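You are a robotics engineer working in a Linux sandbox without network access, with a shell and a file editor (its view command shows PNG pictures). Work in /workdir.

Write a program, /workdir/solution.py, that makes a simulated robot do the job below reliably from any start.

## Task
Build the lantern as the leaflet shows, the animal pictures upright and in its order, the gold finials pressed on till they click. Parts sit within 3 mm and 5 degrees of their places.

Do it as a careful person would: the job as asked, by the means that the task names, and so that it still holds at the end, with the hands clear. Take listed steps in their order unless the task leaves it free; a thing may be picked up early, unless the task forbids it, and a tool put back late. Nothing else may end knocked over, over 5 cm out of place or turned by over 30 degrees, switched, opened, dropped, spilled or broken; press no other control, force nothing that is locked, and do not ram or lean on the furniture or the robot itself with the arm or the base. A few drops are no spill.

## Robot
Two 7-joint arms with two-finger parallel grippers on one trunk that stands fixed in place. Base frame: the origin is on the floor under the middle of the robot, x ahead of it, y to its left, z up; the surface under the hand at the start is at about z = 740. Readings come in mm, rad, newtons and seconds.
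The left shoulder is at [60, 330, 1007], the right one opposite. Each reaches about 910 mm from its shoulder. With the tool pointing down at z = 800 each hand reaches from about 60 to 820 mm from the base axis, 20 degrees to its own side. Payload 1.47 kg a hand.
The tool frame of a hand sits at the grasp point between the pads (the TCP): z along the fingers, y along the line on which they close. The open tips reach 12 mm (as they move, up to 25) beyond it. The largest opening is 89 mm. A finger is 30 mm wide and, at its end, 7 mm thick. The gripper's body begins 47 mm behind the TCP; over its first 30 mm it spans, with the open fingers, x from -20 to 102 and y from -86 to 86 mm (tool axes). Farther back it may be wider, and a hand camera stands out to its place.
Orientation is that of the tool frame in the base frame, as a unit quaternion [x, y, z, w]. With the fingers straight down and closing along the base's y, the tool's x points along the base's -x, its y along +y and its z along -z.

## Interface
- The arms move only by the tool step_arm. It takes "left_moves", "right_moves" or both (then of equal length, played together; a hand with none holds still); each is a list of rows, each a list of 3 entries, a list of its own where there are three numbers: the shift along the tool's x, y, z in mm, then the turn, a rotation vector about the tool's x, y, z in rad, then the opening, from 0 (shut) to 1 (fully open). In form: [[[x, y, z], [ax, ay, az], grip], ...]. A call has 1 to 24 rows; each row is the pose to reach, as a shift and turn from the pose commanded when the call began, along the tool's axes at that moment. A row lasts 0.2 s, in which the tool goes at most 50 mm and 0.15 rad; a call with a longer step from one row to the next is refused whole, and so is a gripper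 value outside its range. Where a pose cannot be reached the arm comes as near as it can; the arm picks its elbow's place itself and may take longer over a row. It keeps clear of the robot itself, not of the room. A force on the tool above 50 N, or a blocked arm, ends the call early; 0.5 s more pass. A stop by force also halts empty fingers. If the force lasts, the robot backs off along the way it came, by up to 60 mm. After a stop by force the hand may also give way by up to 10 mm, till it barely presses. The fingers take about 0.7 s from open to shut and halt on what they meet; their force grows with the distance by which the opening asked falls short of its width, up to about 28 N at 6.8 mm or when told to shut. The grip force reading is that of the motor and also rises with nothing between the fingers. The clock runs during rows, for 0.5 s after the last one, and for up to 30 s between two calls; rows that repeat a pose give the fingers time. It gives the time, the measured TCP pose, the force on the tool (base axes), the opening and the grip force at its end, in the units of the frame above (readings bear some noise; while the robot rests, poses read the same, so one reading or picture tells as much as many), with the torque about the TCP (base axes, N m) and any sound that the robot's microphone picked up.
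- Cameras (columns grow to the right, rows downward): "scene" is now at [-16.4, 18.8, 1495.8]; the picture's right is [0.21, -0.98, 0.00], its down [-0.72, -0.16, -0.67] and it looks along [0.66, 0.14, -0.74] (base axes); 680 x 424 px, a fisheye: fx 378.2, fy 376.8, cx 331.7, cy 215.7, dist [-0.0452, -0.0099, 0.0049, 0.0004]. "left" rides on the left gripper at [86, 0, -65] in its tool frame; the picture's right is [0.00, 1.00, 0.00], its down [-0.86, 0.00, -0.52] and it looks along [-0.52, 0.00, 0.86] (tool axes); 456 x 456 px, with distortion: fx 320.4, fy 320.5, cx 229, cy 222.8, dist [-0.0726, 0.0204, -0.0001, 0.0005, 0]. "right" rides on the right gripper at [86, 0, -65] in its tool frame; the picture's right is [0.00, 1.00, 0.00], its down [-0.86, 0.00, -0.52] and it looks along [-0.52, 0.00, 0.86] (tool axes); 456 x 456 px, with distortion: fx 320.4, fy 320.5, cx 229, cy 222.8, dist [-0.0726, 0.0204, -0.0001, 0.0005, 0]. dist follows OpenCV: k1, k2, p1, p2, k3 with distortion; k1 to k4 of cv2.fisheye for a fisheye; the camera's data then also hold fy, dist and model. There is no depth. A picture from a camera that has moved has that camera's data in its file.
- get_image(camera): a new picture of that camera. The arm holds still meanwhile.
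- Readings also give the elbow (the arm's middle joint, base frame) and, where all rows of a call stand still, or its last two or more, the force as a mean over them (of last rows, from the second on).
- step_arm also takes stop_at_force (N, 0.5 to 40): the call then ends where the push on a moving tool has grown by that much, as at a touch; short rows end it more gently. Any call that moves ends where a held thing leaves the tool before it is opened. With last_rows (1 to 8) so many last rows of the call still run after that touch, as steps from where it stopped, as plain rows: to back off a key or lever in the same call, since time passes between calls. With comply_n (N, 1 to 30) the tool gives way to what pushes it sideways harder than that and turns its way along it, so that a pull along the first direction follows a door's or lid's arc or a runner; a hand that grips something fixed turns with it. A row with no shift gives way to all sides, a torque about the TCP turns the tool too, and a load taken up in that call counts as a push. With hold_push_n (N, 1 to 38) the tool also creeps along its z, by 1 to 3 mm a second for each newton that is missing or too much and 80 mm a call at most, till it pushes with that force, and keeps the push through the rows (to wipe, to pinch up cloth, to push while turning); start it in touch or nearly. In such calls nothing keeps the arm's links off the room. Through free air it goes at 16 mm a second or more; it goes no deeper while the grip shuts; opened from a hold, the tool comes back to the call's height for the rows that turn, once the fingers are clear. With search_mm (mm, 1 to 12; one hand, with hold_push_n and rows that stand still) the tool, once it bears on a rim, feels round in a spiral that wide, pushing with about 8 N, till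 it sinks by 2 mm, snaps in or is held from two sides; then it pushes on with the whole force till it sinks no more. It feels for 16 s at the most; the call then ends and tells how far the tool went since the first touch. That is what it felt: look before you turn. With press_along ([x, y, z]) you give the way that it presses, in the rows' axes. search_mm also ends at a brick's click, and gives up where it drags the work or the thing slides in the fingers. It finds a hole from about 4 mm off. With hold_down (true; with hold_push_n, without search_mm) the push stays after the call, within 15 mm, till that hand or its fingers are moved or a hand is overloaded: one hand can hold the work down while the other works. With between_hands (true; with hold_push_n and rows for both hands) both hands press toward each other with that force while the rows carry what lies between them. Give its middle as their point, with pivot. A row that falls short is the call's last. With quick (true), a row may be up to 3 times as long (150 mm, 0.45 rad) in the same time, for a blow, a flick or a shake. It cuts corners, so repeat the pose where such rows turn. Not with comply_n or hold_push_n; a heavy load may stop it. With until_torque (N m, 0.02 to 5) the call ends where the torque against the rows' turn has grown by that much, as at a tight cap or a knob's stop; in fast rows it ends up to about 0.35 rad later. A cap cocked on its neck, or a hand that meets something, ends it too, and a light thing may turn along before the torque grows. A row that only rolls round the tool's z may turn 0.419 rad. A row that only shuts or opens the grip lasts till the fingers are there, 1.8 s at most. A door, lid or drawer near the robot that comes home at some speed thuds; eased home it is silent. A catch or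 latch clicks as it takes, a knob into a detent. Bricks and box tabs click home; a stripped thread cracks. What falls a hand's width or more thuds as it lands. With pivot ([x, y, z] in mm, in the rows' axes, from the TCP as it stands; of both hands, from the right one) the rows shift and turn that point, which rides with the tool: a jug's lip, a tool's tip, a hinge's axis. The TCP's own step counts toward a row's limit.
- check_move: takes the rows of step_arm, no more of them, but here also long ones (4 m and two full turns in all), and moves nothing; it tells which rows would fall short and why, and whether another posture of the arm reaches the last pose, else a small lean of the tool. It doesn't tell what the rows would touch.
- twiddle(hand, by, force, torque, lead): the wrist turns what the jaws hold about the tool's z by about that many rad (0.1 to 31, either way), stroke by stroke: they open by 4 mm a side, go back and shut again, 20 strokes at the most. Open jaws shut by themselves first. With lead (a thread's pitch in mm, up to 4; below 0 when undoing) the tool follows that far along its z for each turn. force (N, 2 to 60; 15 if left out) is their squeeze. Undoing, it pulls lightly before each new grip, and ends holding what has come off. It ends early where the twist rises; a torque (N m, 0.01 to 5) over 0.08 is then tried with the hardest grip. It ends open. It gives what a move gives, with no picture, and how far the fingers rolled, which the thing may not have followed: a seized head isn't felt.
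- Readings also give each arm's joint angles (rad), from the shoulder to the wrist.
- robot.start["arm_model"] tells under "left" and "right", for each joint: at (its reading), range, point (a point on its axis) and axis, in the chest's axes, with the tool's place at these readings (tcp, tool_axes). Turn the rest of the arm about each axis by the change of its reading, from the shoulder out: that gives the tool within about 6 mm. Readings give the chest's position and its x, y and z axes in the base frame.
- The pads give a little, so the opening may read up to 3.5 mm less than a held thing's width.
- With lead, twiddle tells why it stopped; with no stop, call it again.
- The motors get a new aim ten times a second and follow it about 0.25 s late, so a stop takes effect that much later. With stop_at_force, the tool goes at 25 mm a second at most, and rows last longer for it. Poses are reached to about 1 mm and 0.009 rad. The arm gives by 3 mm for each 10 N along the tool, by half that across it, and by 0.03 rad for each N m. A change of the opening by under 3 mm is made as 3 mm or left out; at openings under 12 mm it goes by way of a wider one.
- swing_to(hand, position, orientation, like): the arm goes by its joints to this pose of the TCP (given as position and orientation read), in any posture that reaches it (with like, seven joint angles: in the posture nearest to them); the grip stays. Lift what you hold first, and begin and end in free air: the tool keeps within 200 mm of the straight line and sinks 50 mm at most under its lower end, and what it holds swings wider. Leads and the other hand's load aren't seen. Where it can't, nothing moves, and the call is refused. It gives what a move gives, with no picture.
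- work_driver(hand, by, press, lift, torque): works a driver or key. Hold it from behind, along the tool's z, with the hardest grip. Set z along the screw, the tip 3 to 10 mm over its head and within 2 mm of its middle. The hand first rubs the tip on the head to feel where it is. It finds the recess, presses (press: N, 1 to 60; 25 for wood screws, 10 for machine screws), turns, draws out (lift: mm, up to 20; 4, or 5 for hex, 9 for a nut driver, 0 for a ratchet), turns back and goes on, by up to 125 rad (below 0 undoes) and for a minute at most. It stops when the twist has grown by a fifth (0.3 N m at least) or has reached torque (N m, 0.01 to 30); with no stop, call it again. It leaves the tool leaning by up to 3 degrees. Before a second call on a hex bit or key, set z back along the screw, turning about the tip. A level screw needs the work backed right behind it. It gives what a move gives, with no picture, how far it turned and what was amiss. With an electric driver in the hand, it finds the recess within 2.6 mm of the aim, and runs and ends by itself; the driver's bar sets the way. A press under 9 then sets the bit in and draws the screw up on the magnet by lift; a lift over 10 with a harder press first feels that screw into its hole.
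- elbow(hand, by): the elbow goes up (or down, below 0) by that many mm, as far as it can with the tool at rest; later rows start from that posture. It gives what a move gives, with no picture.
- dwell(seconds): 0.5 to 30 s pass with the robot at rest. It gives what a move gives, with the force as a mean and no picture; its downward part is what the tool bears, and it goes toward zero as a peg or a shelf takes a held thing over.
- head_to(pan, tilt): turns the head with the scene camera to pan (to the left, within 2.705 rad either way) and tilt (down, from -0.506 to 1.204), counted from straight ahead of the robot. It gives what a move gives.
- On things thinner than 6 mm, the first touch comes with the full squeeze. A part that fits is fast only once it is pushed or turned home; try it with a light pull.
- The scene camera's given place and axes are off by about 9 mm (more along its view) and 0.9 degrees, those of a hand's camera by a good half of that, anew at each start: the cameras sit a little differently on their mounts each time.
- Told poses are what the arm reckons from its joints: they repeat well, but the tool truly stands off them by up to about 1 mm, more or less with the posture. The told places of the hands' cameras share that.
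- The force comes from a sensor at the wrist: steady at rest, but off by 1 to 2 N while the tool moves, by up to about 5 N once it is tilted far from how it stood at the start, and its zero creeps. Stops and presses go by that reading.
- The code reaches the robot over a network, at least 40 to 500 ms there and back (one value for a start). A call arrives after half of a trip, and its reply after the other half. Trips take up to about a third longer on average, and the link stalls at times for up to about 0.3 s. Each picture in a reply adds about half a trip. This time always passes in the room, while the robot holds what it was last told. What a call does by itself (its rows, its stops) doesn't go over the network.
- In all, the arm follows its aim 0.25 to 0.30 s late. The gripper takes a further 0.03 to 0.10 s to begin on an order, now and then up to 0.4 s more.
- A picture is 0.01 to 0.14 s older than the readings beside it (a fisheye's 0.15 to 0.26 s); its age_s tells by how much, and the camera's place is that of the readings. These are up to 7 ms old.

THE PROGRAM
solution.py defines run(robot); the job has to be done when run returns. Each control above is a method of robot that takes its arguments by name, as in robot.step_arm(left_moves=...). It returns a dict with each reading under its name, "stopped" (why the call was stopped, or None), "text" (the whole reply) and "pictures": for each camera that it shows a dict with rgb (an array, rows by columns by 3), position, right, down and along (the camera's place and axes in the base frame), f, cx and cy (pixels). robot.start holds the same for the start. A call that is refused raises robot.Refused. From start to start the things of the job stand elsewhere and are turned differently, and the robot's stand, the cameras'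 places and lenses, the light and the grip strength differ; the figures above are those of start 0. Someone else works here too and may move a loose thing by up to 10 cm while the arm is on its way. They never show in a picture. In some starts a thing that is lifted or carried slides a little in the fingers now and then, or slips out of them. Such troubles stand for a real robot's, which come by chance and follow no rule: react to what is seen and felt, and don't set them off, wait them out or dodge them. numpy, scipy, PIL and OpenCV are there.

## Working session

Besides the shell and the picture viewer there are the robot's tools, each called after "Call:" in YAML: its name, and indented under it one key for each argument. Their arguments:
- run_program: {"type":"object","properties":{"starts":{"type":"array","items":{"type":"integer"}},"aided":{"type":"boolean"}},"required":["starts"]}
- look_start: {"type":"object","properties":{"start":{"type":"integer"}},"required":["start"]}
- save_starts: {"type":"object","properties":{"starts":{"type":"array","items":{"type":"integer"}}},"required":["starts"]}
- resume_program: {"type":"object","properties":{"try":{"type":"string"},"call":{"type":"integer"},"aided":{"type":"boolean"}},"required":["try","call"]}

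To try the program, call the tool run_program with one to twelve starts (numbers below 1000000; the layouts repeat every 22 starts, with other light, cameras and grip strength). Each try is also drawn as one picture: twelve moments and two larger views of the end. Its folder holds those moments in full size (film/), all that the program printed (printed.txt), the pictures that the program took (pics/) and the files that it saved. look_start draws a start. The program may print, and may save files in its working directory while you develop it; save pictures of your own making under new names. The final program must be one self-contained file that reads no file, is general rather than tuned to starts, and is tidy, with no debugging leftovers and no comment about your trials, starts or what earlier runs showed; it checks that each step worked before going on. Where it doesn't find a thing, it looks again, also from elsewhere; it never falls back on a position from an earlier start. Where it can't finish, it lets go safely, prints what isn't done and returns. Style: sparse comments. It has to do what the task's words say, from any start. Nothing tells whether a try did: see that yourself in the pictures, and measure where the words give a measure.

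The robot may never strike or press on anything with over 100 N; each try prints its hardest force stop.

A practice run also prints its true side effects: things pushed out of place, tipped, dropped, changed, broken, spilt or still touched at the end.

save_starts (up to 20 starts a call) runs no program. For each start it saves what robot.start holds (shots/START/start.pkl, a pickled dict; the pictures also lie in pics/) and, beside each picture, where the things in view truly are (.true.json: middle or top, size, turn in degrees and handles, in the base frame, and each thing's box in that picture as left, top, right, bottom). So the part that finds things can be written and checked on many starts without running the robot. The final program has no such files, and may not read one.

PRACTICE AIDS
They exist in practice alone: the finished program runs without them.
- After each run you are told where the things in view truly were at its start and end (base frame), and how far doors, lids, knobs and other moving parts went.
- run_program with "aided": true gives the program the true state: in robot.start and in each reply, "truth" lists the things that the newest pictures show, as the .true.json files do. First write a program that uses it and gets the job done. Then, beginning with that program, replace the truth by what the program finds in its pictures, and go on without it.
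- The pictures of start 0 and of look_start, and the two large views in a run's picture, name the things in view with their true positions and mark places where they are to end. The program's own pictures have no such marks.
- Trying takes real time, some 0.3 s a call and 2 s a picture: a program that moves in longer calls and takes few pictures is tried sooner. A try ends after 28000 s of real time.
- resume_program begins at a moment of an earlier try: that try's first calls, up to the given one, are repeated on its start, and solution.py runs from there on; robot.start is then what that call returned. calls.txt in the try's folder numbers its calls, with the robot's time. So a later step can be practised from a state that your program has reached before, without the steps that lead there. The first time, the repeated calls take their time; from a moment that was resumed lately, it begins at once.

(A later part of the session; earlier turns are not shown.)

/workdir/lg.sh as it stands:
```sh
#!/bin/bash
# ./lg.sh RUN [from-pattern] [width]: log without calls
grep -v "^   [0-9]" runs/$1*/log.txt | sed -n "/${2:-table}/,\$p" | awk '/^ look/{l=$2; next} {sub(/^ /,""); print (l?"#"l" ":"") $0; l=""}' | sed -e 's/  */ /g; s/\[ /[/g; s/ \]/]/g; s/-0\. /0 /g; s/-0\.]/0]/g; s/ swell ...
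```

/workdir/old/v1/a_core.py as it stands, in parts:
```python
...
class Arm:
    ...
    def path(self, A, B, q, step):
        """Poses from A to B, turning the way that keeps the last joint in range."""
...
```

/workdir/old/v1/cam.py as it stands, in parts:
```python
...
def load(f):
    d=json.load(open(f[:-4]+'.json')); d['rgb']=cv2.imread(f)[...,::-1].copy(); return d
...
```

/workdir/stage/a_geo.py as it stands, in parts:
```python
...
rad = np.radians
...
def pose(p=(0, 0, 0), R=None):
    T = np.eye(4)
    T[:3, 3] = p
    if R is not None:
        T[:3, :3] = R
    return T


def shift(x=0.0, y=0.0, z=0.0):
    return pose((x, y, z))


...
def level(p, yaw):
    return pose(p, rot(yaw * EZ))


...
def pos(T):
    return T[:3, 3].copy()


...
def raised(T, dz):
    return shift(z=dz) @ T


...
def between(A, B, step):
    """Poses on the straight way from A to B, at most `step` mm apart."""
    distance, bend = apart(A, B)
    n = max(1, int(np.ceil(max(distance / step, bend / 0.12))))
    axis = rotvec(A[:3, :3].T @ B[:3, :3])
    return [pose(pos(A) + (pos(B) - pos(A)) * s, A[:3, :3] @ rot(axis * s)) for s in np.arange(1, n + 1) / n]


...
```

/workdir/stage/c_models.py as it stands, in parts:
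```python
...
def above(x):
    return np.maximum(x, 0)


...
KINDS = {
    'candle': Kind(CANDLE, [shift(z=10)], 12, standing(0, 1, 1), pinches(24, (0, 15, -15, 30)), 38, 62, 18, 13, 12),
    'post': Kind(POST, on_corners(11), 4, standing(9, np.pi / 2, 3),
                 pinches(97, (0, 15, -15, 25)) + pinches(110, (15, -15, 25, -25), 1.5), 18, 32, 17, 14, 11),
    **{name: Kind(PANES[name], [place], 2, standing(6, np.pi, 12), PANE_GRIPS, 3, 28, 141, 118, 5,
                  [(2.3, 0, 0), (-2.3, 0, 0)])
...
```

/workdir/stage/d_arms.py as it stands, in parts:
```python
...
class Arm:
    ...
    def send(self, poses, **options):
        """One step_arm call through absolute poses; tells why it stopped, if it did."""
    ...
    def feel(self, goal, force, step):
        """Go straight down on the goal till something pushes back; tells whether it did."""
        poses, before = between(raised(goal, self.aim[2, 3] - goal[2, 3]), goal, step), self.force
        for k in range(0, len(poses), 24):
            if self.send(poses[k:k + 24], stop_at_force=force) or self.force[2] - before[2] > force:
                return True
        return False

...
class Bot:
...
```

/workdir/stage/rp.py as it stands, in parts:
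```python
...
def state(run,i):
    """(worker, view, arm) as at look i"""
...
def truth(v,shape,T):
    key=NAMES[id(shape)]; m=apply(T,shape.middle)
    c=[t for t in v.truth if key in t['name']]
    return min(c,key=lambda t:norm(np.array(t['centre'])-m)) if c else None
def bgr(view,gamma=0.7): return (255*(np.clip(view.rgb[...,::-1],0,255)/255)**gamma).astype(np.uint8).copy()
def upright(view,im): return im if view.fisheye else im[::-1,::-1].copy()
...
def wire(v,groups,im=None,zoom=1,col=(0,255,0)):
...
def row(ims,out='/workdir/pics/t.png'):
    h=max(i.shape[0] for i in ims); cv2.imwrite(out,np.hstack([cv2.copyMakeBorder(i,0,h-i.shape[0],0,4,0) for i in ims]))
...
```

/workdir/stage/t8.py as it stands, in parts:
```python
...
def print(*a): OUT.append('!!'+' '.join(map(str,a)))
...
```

```bash
cd /workdir && sed -n '/PLAN post/,$p' runs/029_start0/log.txt | sed 's/  */ /g' | cut -c1-150 | sed -n 1,75p
```

```text
PLAN post [707. 292.] -> [593. 252.] ['l0:0.0', 'l0:0.0'] 1s call 89 real 212
 90 swing l 0 t183 [646.6 236. 944.8] F [0.4 0. 0. ] g 49.1 
 91 swing l 0 t185 [ 706.8 292.7 1006.2] F [ 0. 0.4 -0.2] g 49.1 
 92 step_ l 2 t186 [706.7 292.5 946.6] F [0. 0.2 0.2] g 49.1 
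 93 step_ l 1 t187 [706.4 292.6 946.2] F [-0.1 0.2 0. ] g 32.4 
 look 21 left call 95
 FIT locate post 0.96 130 moved [-0.3 -1.2 -0. ] deg [ 0. 0. -0.3] swell -0.50 ERR [-0.3 -0.8 -0. ]
 FIT locate post 0.86 139 moved [ 0.1 -0.4 -0. ] deg [0. 0. 0.] swell -0.27 ERR [-0.2 -1.2 -0. ]
 96 step_ l 3 t190 [707.6 290.1 934.2] F [ 0.2 0.3 -0.4] g 32.4 
 97 step_ l 13 5 t194 [706.4 291.3 870.8] F [0.1 0.1 0.2] g 32.4 
 98 step_ l 1 t195 [706.2 291.3 870.7] F [0. 0.1 0.3] g 18.0 
 99 step_ l 8 t197 [706. 291.2 945.7] F [ 0.2 0. -0.4] g 18.0 
 100 swing l 0 t200 [592.7 252.1 974.7] F [ 0. 0.3 -0.3] g 18.0 
 101 step_ l 2 t202 [593.4 252.7 915.6] F [0.4 0.2 0.2] g 18.0 
 look 22 left call 103
 LANTERN 0.96 359 [-0.4 -0.4 0.5] 0.05 deg swell 0.15 -> [540.2 200. ] 0.14
 104 step_ l 4 t205 [592.8 251.8 909.9] F [ 0.5 0.6 -0.2] g 18.0 
 105 step_ l 19 11 t210 [593.1 251.8 872.5] F [ 1.5 -0.3 -0.4] g 18.0 STOP 
 LOWER post from 33 short -0.7 off [1.8 0.4]
 106 step_ l 1 t211 [592. 252.9 872.7] F [0. 0.1 0.2] g 29.2 
 107 step_ l 8 t213 [592.1 252.6 947.9] F [-0.2 0.3 0. ] g 29.2 
 look 23 left call 109
 LANTERN 0.96 488 [ 0.3 -0. 0.6] 0.12 deg swell 0.01 -> [540.5 200. ] 0.26
 FIT shows post 0.85 158 moved [-0.1 -0. 0.1] deg [-0.3 -0.2 -0.3] swell -0.07 ERR [0.1 0.2 0.7]
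PLAN post [702. 342.] -> [593. 148.] ['l0:0.0', 'l0:0.0'] 0s call 109 real 248
 110 step_ l 2 t217 [ 591.6 252.1 1006.8] F [ 0.4 0.2 -0.2] g 29.2 
 111 swing l 0 t219 [ 702.8 341.9 1006.4] F [-0.3 0.1 0.1] g 29.2 
 112 step_ l 2 t221 [702.7 341.8 946.6] F [-0.3 0.3 0.5] g 29.2 
 113 step_ l 1 t222 [702.4 341.8 945.8] F [0. 0.5 0.1] g 32.0 
 look 24 left call 115
 FIT locate post 0.96 130 moved [-0. -1.1 -0. ] deg [ 0. 0. -0.1] swell -0.58 ERR [ 0.4 0.1 -0. ]
 FIT locate post 0.90 146 moved [ 0.1 -0.3 -0. ] deg [ 0. 0. -0.] swell -0.34 ERR [ 0.4 -0.2 -0. ]
 116 step_ l 2 t224 [702.2 340.7 933.9] F [-0.2 0.5 0.1] g 32.0 
 117 step_ l 13 5 t228 [702. 341.8 871.3] F [-0.1 0.1 0.3] g 32.0 
 118 step_ l 1 t229 [702.2 341.7 871.8] F [0.3 0.1 0.2] g 18.0 
 119 step_ l 8 t231 [701.8 341.8 946.3] F [ 0.1 -0.2 -0.2] g 18.0 
 120 swing l 0 t234 [593.4 148.2 975.9] F [ 0.1 -0.1 0.1] g 18.0 
 121 step_ l 2 t235 [593.5 147.5 916.3] F [0.3 0.2 0.3] g 18.0 
 look 25 left call 123
 LANTERN 0.91 391 [-0.6 0.1 -0. ] -0.07 deg swell 0.42 -> [539.8 200.1] 0.19
 124 step_ l 4 t239 [592.3 148.9 911.6] F [0. 0.3 0. ] g 18.0 
 125 step_ l 20 11 t242 [594.7 147.3 889.1] F [0.2 0.8 0.3] g 18.0 STOP 
 LOWER post from 33 short 15.3 off [ 1.9 -1.4]
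 look 26 left call 127
 SLID False [12.2 17.1] ERR [-0.2 0. 0.1]
 MISSED [0.8 0.1] next [-0.8 0. ]
 128 step_ l 4 t246 [591.8 149.1 893.4] F [0. 0.1 0.3] g 18.0 
 129 step_ l 12 11 t248 [593. 147.6 890.1] F [-0.3 0.2 0.3] g 18.0 STOP 
 LOWER post from 15 short 16.3 off [ 1.6 -0.2]
 MISSED [ 0.1 -0.6] next [-1. 0.5]
 130 step_ l 4 t251 [591.5 149.8 895.2] F [-0.1 0.2 -0.1] g 18.0 
 131 step_ l 13 11 t253 [593.4 147.7 889.9] F [0.2 0.3 1. ] g 18.0 STOP 
 LOWER post from 16 short 16.1 off [ 1.6 -1. ]
 MISSED [ 0.5 -0.5] next [-1.2 0.2]
 132 step_ l 4 t255 [590.1 149.2 894. ] F [ 0. 0.1 -0.1] g 18.0 
 133 step_ l 13 11 t258 [592.7 148.5 889.4] F [0. 0.1 0.4] g 18.0 STOP 
 LOWER post from 16 short 15.6 off [1.8 0. ]
 MISSED [-0.2 0.3] next [-1.8 0. ]
 134 step_ l 4 t260 [589.9 148.4 894.5] F [ 0.2 -0.2 -0.1] g 18.0 
 135 step_ l 13 11 t262 [592.1 147.7 889. ] F [-0.2 0.1 -0.3] g 18.0 STOP 
 LOWER post from 16 short 15.2 off [ 2.2 -0.5]
 MISSED [-0.8 -0.5] next [-1.5 1. ]
 136 step_ l 4 t265 [590.5 149.4 894. ] F [-0.2 0. -0.1] g 18.0 
 137 step_ l 13 11 t267 [592.8 148.8 888.2] F [-0.2 0.1 -0.3] g 18.0 STOP 
 LOWER post from 15 short 14.4 off [ 1.5 -0.7]
 MISSED [-0.1 0.6] next [-2. 0.5]
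 138 step_ l 4 t269 [589.4 148.8 892.9] F [-0.1 0.1 0. ] g 18.0 
 139 step_ l 12 11 t272 [592.8 148.7 887.4] F [-0.1 0.2 -0.2] g 18.0 STOP 
 LOWER post from 14 short 13.6 off [ 2. -0.3]
 MISSED [-0.1 0.5] next [-2.2 0.2]
 140 step_ l 4 t274 [589.1 149.3 892.8] F [-0.3 -0.1 -0.1] g 18.0 
 141 step_ l 12 11 t276 [594. 148.4 886. ] F [-0.1 0. 0. ] g 18.0 STOP 
 LOWER post from 14 short 12.2 off [4.4 0.7]
 look 27 left call 143
 SLID False [11.3 10.7] ERR [ 5.6 0.6 -2.6]
```

```bash
cd /workdir && ./lg.sh 029_start9 "PLAN cat" 160 | head -60
```

```text
PLAN cat [731. -89.] -> [642. 150.] ['l9:2.4', 'l9:0.0', 'r9:0.0', 'r9:0.0', 'l2:0.5', 'l2:0.8'] 4s call 216 real 472
#40 FIT locate cat 0.81 163 moved [-3.2 14.7 0] deg [-2.1 0 -0.8] sw 0.66 ERR [-3.3 14.9 0]
FIT locate cat 0.75 172 moved [0.1 -0.3 0.] deg [-0.6 0. -0.3] sw 0.02 ERR [-3.5 17.1 0]
!! cat: it lies otherwise than it seemed
PLAN cat [730. -71.] -> [642. 150.] ['l5:4.8', 'l5:4.7'] 4s call 221 real 486
#41 FIT locate cat 0.75 84 moved [-4. -0.6 0] deg [-0.9 0. -0.6] sw -0.05 ERR [-5.2 17.1 0.]
FIT locate cat 0.66 102 moved [0.4 -0.1 0.] deg [0.1 0. -0.3] sw -0.01 ERR [-3.8 13.1 0.]
#42 LANTERN 0.85 258 [-0.1 0.2 0.1] -0.08 deg sw 0.14 -> [590.3 150.1] 0.07
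LOWER cat from 157 short 140.9 off [0.6 -0.3]
MISSED [0.1 0.3] next [-1. -0.2]
LOWER cat from 141 short 140.5 off [0.5 -0.9]
MISSED [-0.7 0.7] next [0.5 -1.]
LOWER cat from 141 short 140.4 off [0.7 -0.9]
MISSED [0.8 -0.9] next [-1.2 -0.8]
LOWER cat from 140 short 140.9 off [-0.2 -0.2]
MISSED [-0.9 -1.1] next [1.5 0.8]
LOWER cat from 141 short 141.0 off [1. -0.3]
MISSED [1.9 1.6] next [-2. 0.2]
LOWER cat from 141 short 140.4 off [1. -0.8]
MISSED [-1.8 1.3] next [2. -0.2]
LOWER cat from 140 short 141.0 off [0.8 0.4]
MISSED [1.7 0.4] next [-2.2 -0.5]
LOWER cat from 141 short 140.3 off [-0.1 -0.6]
MISSED [-2.2 -0.4] next [0.2 2.]
LOWER cat from 140 short 140.7 off [-0.1 0.1]
MISSED [0.1 1.9] next [2.2 -1.2]
LOWER cat from 141 short 140.6 off [0.4 -0.2]
MISSED [2.4 -0.9] next [0.2 -2.]
LOWER cat from 141 short 140.5 off [-0.1 -0.7]
MISSED [0.5 -2.5] next [-1.5 -2.]
LOWER cat from 141 short 140.2 off [1. -0.6]
MISSED [-1.2 -1.3] next [-3.2 0.5]
!! cat: it does not go in
LOWER cat from 25 short -5.8 off [0.8 -0.4]
PLAN cat [368. 0.] -> [642. 150.] ['l0:0.0', 'l0:0.0'] 0s call 266 real 631
#43 FIT locate cat 0.36 74 moved [14.2 3.5 0] deg [-1.6 0. 0.] sw 0.02 ERR [0.2 -46.5 53.]
FIT locate cat 0.18 52 moved [0 -0.3 0] deg [-0.1 0. -0.1] sw 0.02 ERR [-7. -45.6 53.]
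!! cat: it went astray
#45 find cat [('0.06', 429, 51)]
#52 find cat [('0.06', 386, 93)]
PLAN cat [386. 93.] -> [642. 150.] ['l0:0.0', 'l0:0.0'] 0s call 303 real 679
#53 FIT locate cat 0.35 70 moved [-2.5 4.2 0] deg [-0.5 0. -7.3] sw 0.01 ERR [1.3 47.1 53.]
FIT locate cat 0.20 56 moved [0.4 0.6 0.] deg [0. 0. 0.3] sw 0.03 ERR [1.4 46.4 53.]
!! cat: it went astray
#55 find cat [('0.08', 418, 51)]
#62 find cat [('0.06', 385, 93)]
PLAN cat [385. 93.] -> [642. 150.] ['l0:0.0', 'l0:0.0'] 0s call 341 real 732
#63 FIT locate cat 0.35 70 moved [-2. 4.1 0] deg [-0.5 0. -6.9] sw 0.01 ERR [1.4 47.1 53.]
FIT locate cat 0.22 54 moved [0.3 0.6 0.] deg [0. 0 0.3] sw 0.03 ERR [1.5 46.4 53.]
!! cat: it went astray
#65 find cat [('0.07', 390, 96)]
#72 find cat []
#79 find cat [('0.06', 385, 93)]
PLAN cat [385. 93.] -> [642. 150.] ['l0:0.0', 'l0:0.0'] 0s call 403 real 815
#80 FIT locate cat 0.35 69 moved [-1.5 4.2 0] deg [-0.7 0 -7.5] sw 0.01 ERR [1.6 47.2 53.]
FIT locate cat 0.21 66 moved [0.7 0.6 0.] deg [0.2 0. 0.7] sw 0.05 ERR [1.7 46.6 53.]
!! cat: it went astray
#82 find cat [('0.07', 388, 96)]
#89 find cat []
#96 find cat [('0.06', 385, 93)]
```

```bash
cd /workdir/stage && cat > t7.py <<'E'
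from rp import *
ims=[]
for i in (40,41,42):
    s,v,arm=state('029_start9',i); kind=KINDS['cat']; part=[t for t in s.world.things if t.shape is kind.shape][0]
    t=truth(v,kind.shape,part.T); print(t, pos(v.T), v.T[:3,2])
    T=level(np.r_[t['centre'][:2],t['foot_top_z'][0]],rad(t['yaw']))
    im=wire(v,[(kind.shape.blocks,T)],zoom=1,col=(0,255,0))
    ims.append(upright(v,im if i<42 else bgr(v)))
row(ims)
E
python3 t7.py
```

```text
{'name': 'cat pane', 'centre': [731.0, -89.0, 794.0], 'size': [94.0, 3.0, 96.0], 'yaw': -75.0, 'tilt': 2, 'foot_top_z': [746.0, 842.0]} [686.4  67.7 898.1] [ 0.3 -0.9 -0.2]
{'name': 'cat pane', 'centre': [731.0, -89.0, 794.0], 'size': [94.0, 3.0, 96.0], 'yaw': -75.0, 'tilt': 2, 'foot_top_z': [746.0, 842.0]} [ 737.5 -128.9 1022.9] [ 0.   0.1 -1. ]
{'name': 'cat pane', 'centre': [642.0, 136.0, 982.0], 'size': [94.0, 3.0, 96.0], 'yaw': -90.0, 'tilt': 0, 'foot_top_z': [934.0, 1031.0]} [ 643.6   92.4 1136.5] [ 0.   0.1 -1. ]
```

View /workdir/pics/t.png

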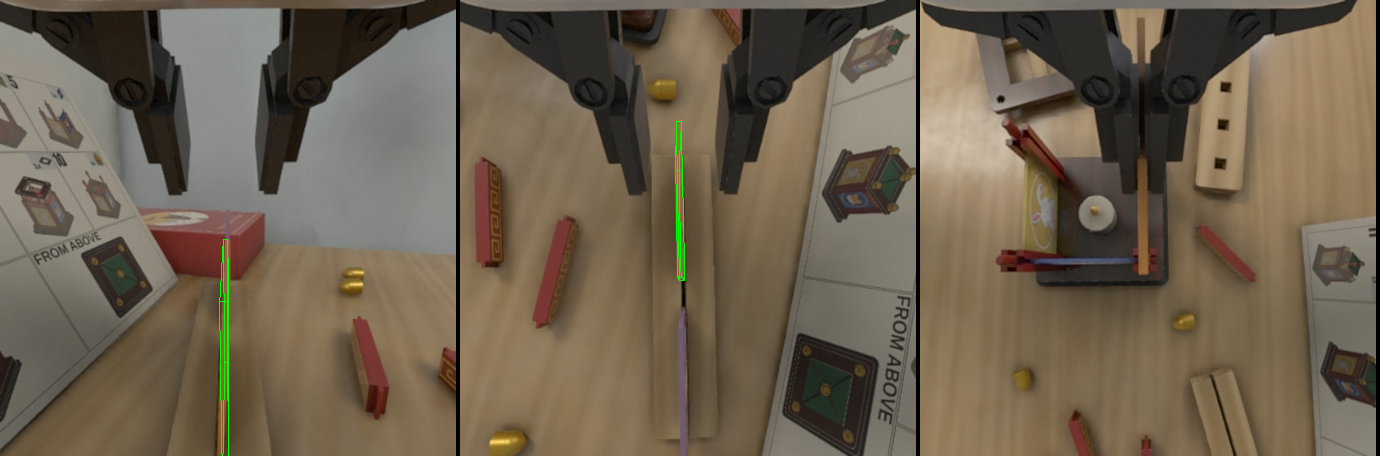

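```bash
cd /workdir && ./lg.sh 029_start103 "PLAN candle" 130 | grep "LOWER\|!!\|SLID\|PRESS\|NOT SH\|REFUS" | sed 's/LOWER //; s/from [0-9]* //' | tr '\n' ';' | cut -c1-2500; echo; ./lg.sh 029_start103 "PLAN finial" 140 | grep -v "^LANTERN\|LOWER\|MISSED" | head -60
```

```text
candle short -1.2 off [0 0.7];post short -0.3 off [1.5 -0.3];post short -0.1 off [1.7 -0.1];post short -0.3 off [1.9 -0.3];post short 0.2 off [2.3 0.1];rabbit short 3.3 off [0.7 0.];PRESS rabbit left height -0.6 clicks 0;dog short -0.2 off [0.9 -0.6];cat short -0.1 off [0.4 0.4];bear short -0.1 off [-0.5 0.4];rail short -0.5 off [0.5 0];rail short 2.3 off [-0.5 0.5];rail short 23.4 off [1.3 0.9];rail short 0.3 off [-0.1 1.];rail short -1.3 off [0.8 0.1];frame short -0.2 off [0.4 0.2];!! finial: the fingers missed it;!! finial: it went astray;!! finial: it went astray;finial short 1.1 off [0.1 -0.6];PRESS finial left height -0.3 clicks 1;finial short -0.9 off [0.6 0.5];finial short 1.7 off [0.4 -0.3];PRESS finial left height -0.4 clicks 1;finial short -0.5 off [-0.1 -0.6];finial short 2.4 off [1. 0.7];PRESS finial left height -0.4 clicks 1;finial short -0.6 off [0.2 0];finial short 1.2 off [1.2 0.1];PRESS finial left height -0.6 clicks 1;roof short 0.7 off [0.6 -0.6];!! the lantern is built;

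PLAN finial [579. 261.] -> [642. 153.] ['l0:0.0', 'l0:0.0', 'l5:0.0', 'l5:6.4'] 16s call 376 real 890
#61 FIT locate finial 0.66 45 moved [-0.2 -0.8 0] deg [1.5 0. 0.] sw -0.35 ERR [-51.1 598.4 0]
FIT locate finial 0.59 39 moved [0.3 -0.3 0] deg [0.7 0. 0.] sw -0.27 ERR [-51.1 598.4 0]
!! finial: the fingers missed it
PLAN finial [579. 260.] -> [642. 153.] ['l1:0.0', 'l1:0.0', 'l5:0.0', 'l5:6.4'] 15s call 388 real 930
#62 FIT locate finial 0.00 0 moved [0. 0. 0.] deg [0. 0. 0.] sw 0.00 ERR [-51.1 598.4 0]
FIT locate finial 0.00 0 moved [0. 0. 0.] deg [0. 0. 0.] sw 0.00 ERR [-59.9 596.9 0]
!! finial: it went astray
#64 find finial [('0.63', 646, 222)]
PLAN finial [610. -351.] -> [642. 153.] ['r0:0.0', 'r0:0.0', 'l5:0.0', 'l5:6.4'] 12s call 400 real 968
#65 FIT locate finial 0.91 64 moved [0. -0.5 0] deg [-2.7 0. 0] sw -0.60 ERR [1.7 -0.1 0]
FIT locate finial 0.80 56 moved [0. -0.2 0] deg [-0.5 0 0] sw -0.50 ERR [1.7 -0.3 0]
!! finial: it went astray
#67 find finial [('0.57', 476, -88)]
PLAN finial [476. -88.] -> [539. 48.] ['l5:0.8', 'l5:1.2'] 11s call 417 real 1008
#68 FIT locate finial 0.70 47 moved [-1.8 -0.5 0] deg [0.2 0. 0.] sw -0.32 ERR [-0.3 -0.4 0]
FIT locate finial 0.65 43 moved [0.1 -0.4 0] deg [-0.5 0. 0] sw -0.12 ERR [-0.6 -0.7 0]
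#69 LANTERN 0.73 333 [-0.2 -0.5 0.5] -0.39 deg sw 0.03 -> [590.9 100.3] -0.08
PRESS finial left height -0.3 clicks 1
#70 LANTERN 0.71 407 [-1.7 -0.5 0] -0.13 deg sw 0.02 -> [589.2 99.8] -0.21
PLAN finial [703. -7.] -> [641. 152.] ['r4:0.7', 'r4:0.0', 'l5:0.0', 'l5:6.4'] 6s call 452 real 1104
#71 FIT locate finial 0.79 53 moved [0.3 -1.6 0] deg [1.5 0. 0.] sw -0.48 ERR [164.1 -44.5 -161.]
FIT locate finial 0.71 50 moved [0.1 -0.3 0] deg [0 0. 0] sw -0.31 ERR [164.2 -44.5 -161.]
#72 FIT locate finial 0.87 58 moved [-1. -1.8 0] deg [-1.3 0. 0] sw -0.46 ERR [0.5 0.2 0]
FIT locate finial 0.76 49 moved [0. -0.1 0] deg [-0.7 0. 0] sw -0.31 ERR [0.5 0.1 0]
#73 LANTERN 0.60 304 [1.5 0.1 -0.1] 0.05 deg sw -0.00 -> [590.7 99.8] -0.16
PRESS finial left height -0.4 clicks 1
#74 LANTERN 0.71 467 [-0.7 -0.9 0.1] 0.20 deg sw -0.00 -> [589.9 98.9] 0.04
PLAN finial [646. 222.] -> [642. 47.] ['l6:1.3', 'l6:0.0', 'r5:0.0', 'r5:6.4'] 5s call 505 real 1250
#75 FIT locate finial 0.51 37 moved [-0.4 -0.8 0] deg [1.7 0. 0.] sw -0.36 ERR [-0.1 -0.8 0]
FIT locate finial 0.48 35 moved [0.1 -0.6 0] deg [0.7 0. 0.] sw -0.10 ERR [0.2 -1. 0]
#76 FIT locate finial 0.93 64 moved [1.4 0.2 0] deg [-0.7 0. 0] sw -0.54 ERR [0.9 0.2 0]
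FIT locate finial 0.79 50 moved [0.1 -0.2 0] deg [0.6 0. 0.] sw -0.28 ERR [0.9 0.1 0]
#77 LANTERN 0.63 342 [0.7 2.8 0.3] 0.30 deg sw 0.00 -> [590.6 98.9] 0.34
PRESS finial left height -0.4 clicks 1
#78 LANTERN 0.58 230 [-0.5 0.6 0.1] -0.25 deg sw -0.00 -> [590.1 99.5] 0.09
PLAN finial [752. 7.] -> [538. 151.] ['l4:2.5', 'l4:0.0', 'l5:0.0', 'l5:2.0'] 3s call 559 real 1387
#79 FIT locate finial 0.86 57 moved [-1. -0.2 0] deg [2.7 0. 0.] sw -0.57 ERR [218.6 -52.4 -161.]
FIT locate finial 0.65 41 moved [0.5 0.4 0] deg [0.4 0. 0.] sw -0.15 ERR [219.2 -52.3 -161.]
#80 FIT locate finial 0.90 60 moved [0.7 1.8 0] deg [-0.9 0. 0] sw -0.45 ERR [-173.8 -44.2 -161.]
FIT locate finial 0.77 49 moved [0 -0.2 0] deg [-0.6 0. 0] sw -0.24 ERR [-173.8 -44.4 -161.]
#81 LANTERN 0.55 217 [0.2 0.5 0.2] 0.21 deg sw 0.00 -> [590.5 99.9] 0.30
PRESS finial left height -0.6 clicks 1
#82 LANTERN 0.67 277 [-1.3 -0.7 0.1] -0.20 deg sw 0.00 -> [589.2 99.2] 0.10
PLAN roof [563. 434.] -> [589. 99.] ['l0:0.0', 'l0:0.0'] 0s call 609 real 1508
#83 FIT locate roof 0.95 239 moved [0.5 -0.3 -0.1] deg [0. 0. 0.1] sw -0.70 ERR [0.1 0.2 -6.6]
FIT locate roof 0.78 198 moved [0 -0.3 0] deg [0. 0. 0.1] sw -0.25 ERR [0.1 -0.1 -6.6]
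#84 LANTERN 0.61 262 [0.8 0.5 0.1] -0.19 deg sw -0.02 -> [590.1 99.7] -0.10
#85 LANTERN 0.92 234 [0.3 0.1 0.3] 0.01 deg sw 0.00 -> [590.3 99.9] -0.09
FIT shows roof 0.93 167 moved [0.2 -0.3 0.3] deg [-0.1 -0.1 0.3] sw 0.11 ERR [0.5 -0.5 -7.9]
!! the lantern is built
END real 1547 calls 630
```

```bash
cd /workdir && sed 's/  */ /g' runs/029_start103/log.txt | grep -A9 "look 61 \|look 65 " | cut -c1-220 | grep -v FIT
```

```text
 look 61 left call 383
 384 step_ l 2 t736 [570.5 253.9 830.7] F [0. 0.1 0.1] g 34.0 
 385 step_ l 13 5 t740 [570.8 254.9 767.5] F [ 0. -0.1 0.5] g 34.0 
 386 step_ l 1 t741 [570.8 254.8 767.5] F [ 0. -0.5 0.4] g 0.0 
 387 step_ l 1 t742 [570.8 254.8 767.5] F [ 0.1 -0.1 0.4] g 34.0 
 388 step_ l 8 t745 [570.2 255.2 842.6] F [ 0.2 -0.4 0.4] g 34.0 
!! finial: the fingers missed it
PLAN finial [579. 260.] -> [642. 153.] ['l1:0.0', 'l1:0.0', 'l5:0.0', 'l5:6.4'] 15s call 388 real 930
--
 look 65 right call 405
 406 step_ r 3 t801 [ 619.8 -346.7 830.5] F [-0.5 -0.4 -0.2] g 34.4 
 407 step_ r 13 5 t804 [ 618.8 -347.2 767.4] F [-0.1 -0.4 -0.5] g 34.4 
 408 step_ r 1 t806 [ 618.9 -347.1 767.3] F [ 0.1 -0.4 -0.5] g 18.0 
 409 step_ r 8 t808 [ 618.5 -347.8 842.5] F [-0.3 -0.3 -0.3] g 18.0 
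 410 swing r 0 t810 [500.2 -96.5 828.5] F [-2.9 4. -0.6] g 0.0 stopped (right hand): the held thing left the tool; the commanded pose is now the measured one 
!! finial: it went astray
 411 step_ r 1 t812 [ 504.8 -103.4 829. ] F [-0.1 -0.3 -0.4] g 88.8 
```

View /workdir/runs/029_start103/film.png

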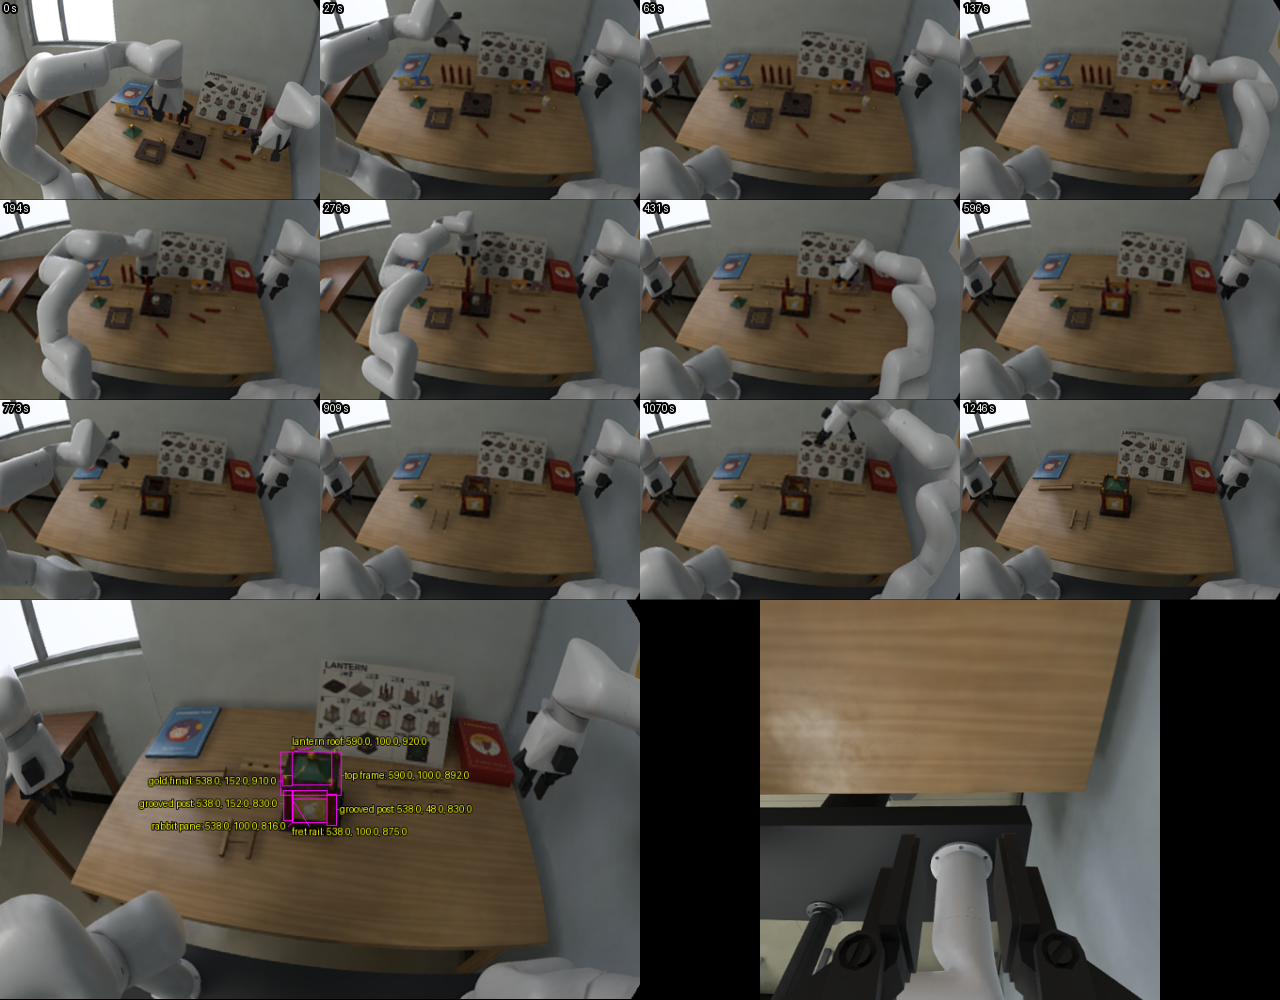

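```bash
cd /workdir && python3 - <<'E'
import sys; sys.path.insert(0,'stage')
from rp import *
for i in range(25,31):
    s,v,arm=state('029_start0',i)
    print(i,[ (t['centre'],t.get('tilt'),t['foot_top_z']) for t in v.truth if 'post' in t['name'] and abs(t['centre'][1]-148)<30], pos(arm.at))
E
cat > stage/exp2.py <<'E'

def run(robot):
    np.set_printoptions(precision=1, suppress=True)
    import pickle
    st = pickle.load(open('/workdir/shots/0/start.pkl', 'rb')) if 'arm_model' not in robot.start else robot.start
    r = robot.dwell(seconds=0.5)
    class R:
        start = dict(st, **{k: v for k, v in r.items() if k.startswith(('left', 'right'))}); Refused = robot.Refused
        def __getattr__(s, n): return getattr(robot, n)
    bot = Bot(R()); arm = bot.arms[0]; arm.opening = 0
    G = pose((592.8, 148.7, 873.8), arm.at[:3, :3])
    def tilt():
        t = robot.get_image(camera='left').get('truth'); t = t['things'] if isinstance(t, dict) else t
        return [(x['centre'], x.get('tilt')) for x in t if 'post' in x['name'] and abs(x['centre'][1] - 148) < 30]
    for force, step in ((4, 1.2), (6.5, 1.2)):
        for dy in (-1.6, -0.8, 0, 0.8, 1.6):
            out = []
            for dx in (-2, -1, 0, 1, 2):
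                tool = shift(dx, dy) @ G
                start = raised(arm.at, above(tool[2, 3] + 26 - arm.at[2, 3]))
                arm.send([start] + between(start, raised(tool, 26), 8) + [raised(tool, h) for h in (24, 22)])
                arm.feel(raised(tool, 8), force, step)
                d = pos(arm.at) - pos(tool)
                out.append('%4.1f(%4.1f %4.1f)' % (d[2], d[0], d[1]))
            print(force, '%4.1f' % dy, *out, tilt())
E
cd stage && cat a_geo.py b_vision.py c_models.py d_arms.py exp2.py > ../solution.py; head -20 exp1.py
```

```text
25 [([593.0, 148.0, 872.0], 0, [793.0, 951.0])] [593.3 147.5 916. ]
26 [([593.0, 148.0, 845.0], 2, [766.0, 925.0])] [593.7 148.3 888.9]
27 [([588.0, 148.0, 845.0], 18, [767.0, 923.0])] [594.1 148.3 886.2]
28 [([645.0, 149.0, 767.0], 108, [735.0, 800.0])] [594.  148.8 958.3]
29 [([645.0, 149.0, 767.0], 108, [735.0, 800.0])] [697.7 391.9 946.2]
30 [([593.0, 148.0, 873.0], 0, [794.0, 952.0]), ([648.0, 149.0, 767.0], 107, [735.0, 799.0])] [592.1 148.3 916.3]

np.set_printoptions(precision=2, suppress=True, linewidth=200)
def run(robot):
    out = open('log.txt', 'w')
    def P(*a): print(*a, file=out, flush=True)
    bot = Bot(robot); L, R = bot.arms
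    rng = np.random.default_rng(0)
    def spot(arm, T):
        arm.swing(T, arm.chain.posture(T))
        for mode in ('plain', 'slow', 'twice'):
            first, second = [], []
            for k in range(8):
                G = shift(*rng.uniform(-2, 2, 2)) @ T
                if mode == 'plain': hs = (8, 6, 4)
                else: hs = (9, 9, 7, 5.5, 4.5, 4)
                arm.send([raised(arm.at, 8)] + [raised(G, h) for h in hs])
                first.append((pos(arm.at) - pos(G))[:2])
                if mode == 'twice':
                    arm.send([raised(G, h) for h in (3, 2.5, 2)])
                arm.feel(raised(G, -1), 5, 1.5)
```

Call:
resume_program:
  try: "029_start0"
  call: 123
  aided: true

```text
start 0: the program ran to its end; ended at 458 s after 111 calls; force stops 0; side effects: ln post2 is still touched; picture: runs/030_start0/film.png
truly, at the start (base frame, mm): electric candle middle [666.0, 199.0, 778.0], turned 113.0 degrees; grooved post middle [693.0, 441.0, 828.0], turned -85.0 degrees; grooved post middle [698.0, 391.0, 828.0], turned -85.0 degrees; grooved post middle [702.0, 341.0, 828.0], turned -85.0 degrees; grooved post middle [707.0, 292.0, 828.0], turned -85.0 degrees; rabbit pane middle [625.0, 685.0, 794.0], turned -79.0 degrees; fret rail middle [475.0, -93.0, 751.0], turned 3.0 degrees; dog pane middle [648.0, 567.0, 794.0], turned -79.0 degrees; fret rail middle [477.0, -202.0, 751.0], turned 171.0 degrees; cat pane middle [605.0, -45.0, 794.0], turned -93.0 degrees; fret rail middle [617.0, -308.0, 751.0], turned 125.0 degrees; bear pane middle [599.0, -165.0, 794.0], turned -93.0 degrees; fret rail middle [493.0, -8.0, 751.0], turned 175.0 degrees; top frame middle [483.0, 436.0, 761.0], turned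 -99.0 degrees; lantern roof middle [396.0, 673.0, 770.0], turned 4.0 degrees; gold finial middle [413.0, 271.0, 749.0], turned -57.0 degrees
truly, at the end (base frame, mm): electric candle middle [541.0, 199.0, 788.0], turned 90.0 degrees; grooved post middle [693.0, 441.0, 828.0], turned -85.0 degrees; grooved post middle [698.0, 391.0, 828.0], turned -85.0 degrees; grooved post middle [591.0, 150.0, 846.0], turned -179.0 degrees; grooved post middle [592.0, 252.0, 830.0], turned -180.0 degrees; fret rail middle [475.0, -93.0, 751.0], turned 3.0 degrees; dog pane middle [648.0, 567.0, 794.0], turned -79.0 degrees; fret rail middle [477.0, -202.0, 751.0], turned 171.0 degrees; cat pane middle [605.0, -45.0, 794.0], turned -93.0 degrees; fret rail middle [617.0, -308.0, 751.0], turned 125.0 degrees; bear pane middle [599.0, -165.0, 794.0], turned -93.0 degrees; fret rail middle [493.0, -8.0, 751.0], turned 175.0 degrees; top frame middle [483.0, 436.0, 761.0], turned -99.0 degrees; lantern roof middle [396.0, 673.0, 770.0], turned 4.0 degrees; gold finial middle [413.0, 271.0, 749.0], turned -57.0 degrees; gold finial middle [620.0, 87.0, 749.0], turned 1.0 degrees
4 -1.6 14.7( 0.8  0.2) 14.2( 0.7  0.2) 14.1(-0.6  0.4) 15.4(-0.8 -0.3) 17.0( 0.5  0.0) [([595.0, 147.0, 847.0], 0)]
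4 -0.8  8.6(-0.1 -0.6)  8.0(-0.7 -0.3) 15.2(-0.3 -0.3) 15.7(-1.0  0.0) 16.9( 0.4 -0.7) [([595.0, 147.0, 847.0], 0)]
4  0.0  8.6( 0.2 -0.5) 15.4(-0.1  0.0) 14.9( 0.0  0.0) 15.5(-0.6 -0.4) 16.9( 0.4  0.2) [([595.0, 149.0, 847.0], 1)]
4  0.8 16.9( 0.6  0.3)  8.7( 0.0 -0.8) 15.4( 0.4  0.0) 15.5(-0.6 -0.4) 16.1(-0.5 -0.1) [([594.0, 149.0, 846.0], 0)]
4  1.6 15.0( 0.4 -0.7) 14.7( 0.1 -0.8) 16.8( 0.2 -0.2) 16.8( 0.5 -0.3) 16.6( 0.4  0.0) [([595.0, 150.0, 847.0], 0)]
6.5 -1.6  8.1( 0.3  0.0)  7.6(-0.5  0.0) 14.5(-0.3  0.2) 14.8(-0.6  0.4) 15.3( 0.4 -0.7) [([595.0, 146.0, 846.0], 1)]
6.5 -0.8 16.4( 0.6 -0.3) 16.4( 0.0 -0.2) 16.3( 0.8  0.4) 16.3( 0.3 -0.3) 16.1( 0.4 -0.5) [([593.0, 147.0, 847.0], 5)]
6.5  0.0 16.4( 0.0 -0.3) 16.4( 0.3  0.1) 16.0( 1.4  0.1) 15.9( 0.4 -0.1) 15.9( 0.8  0.0) [([593.0, 149.0, 847.0], 8)]
6.5  0.8 15.9( 1.0  0.0) 15.8( 0.7  0.1) 15.7( 0.3  0.1) 15.6( 1.3 -0.1) 15.2( 0.5  0.4) [([591.0, 150.0, 846.0], 11)]
6.5  1.6 15.3( 0.3  0.0) 15.0( 1.3  0.0) 14.9( 0.9  0.2) 14.7( 0.9  0.1) 14.7( 0.6 -0.3) [([591.0, 150.0, 846.0], 13)]
```

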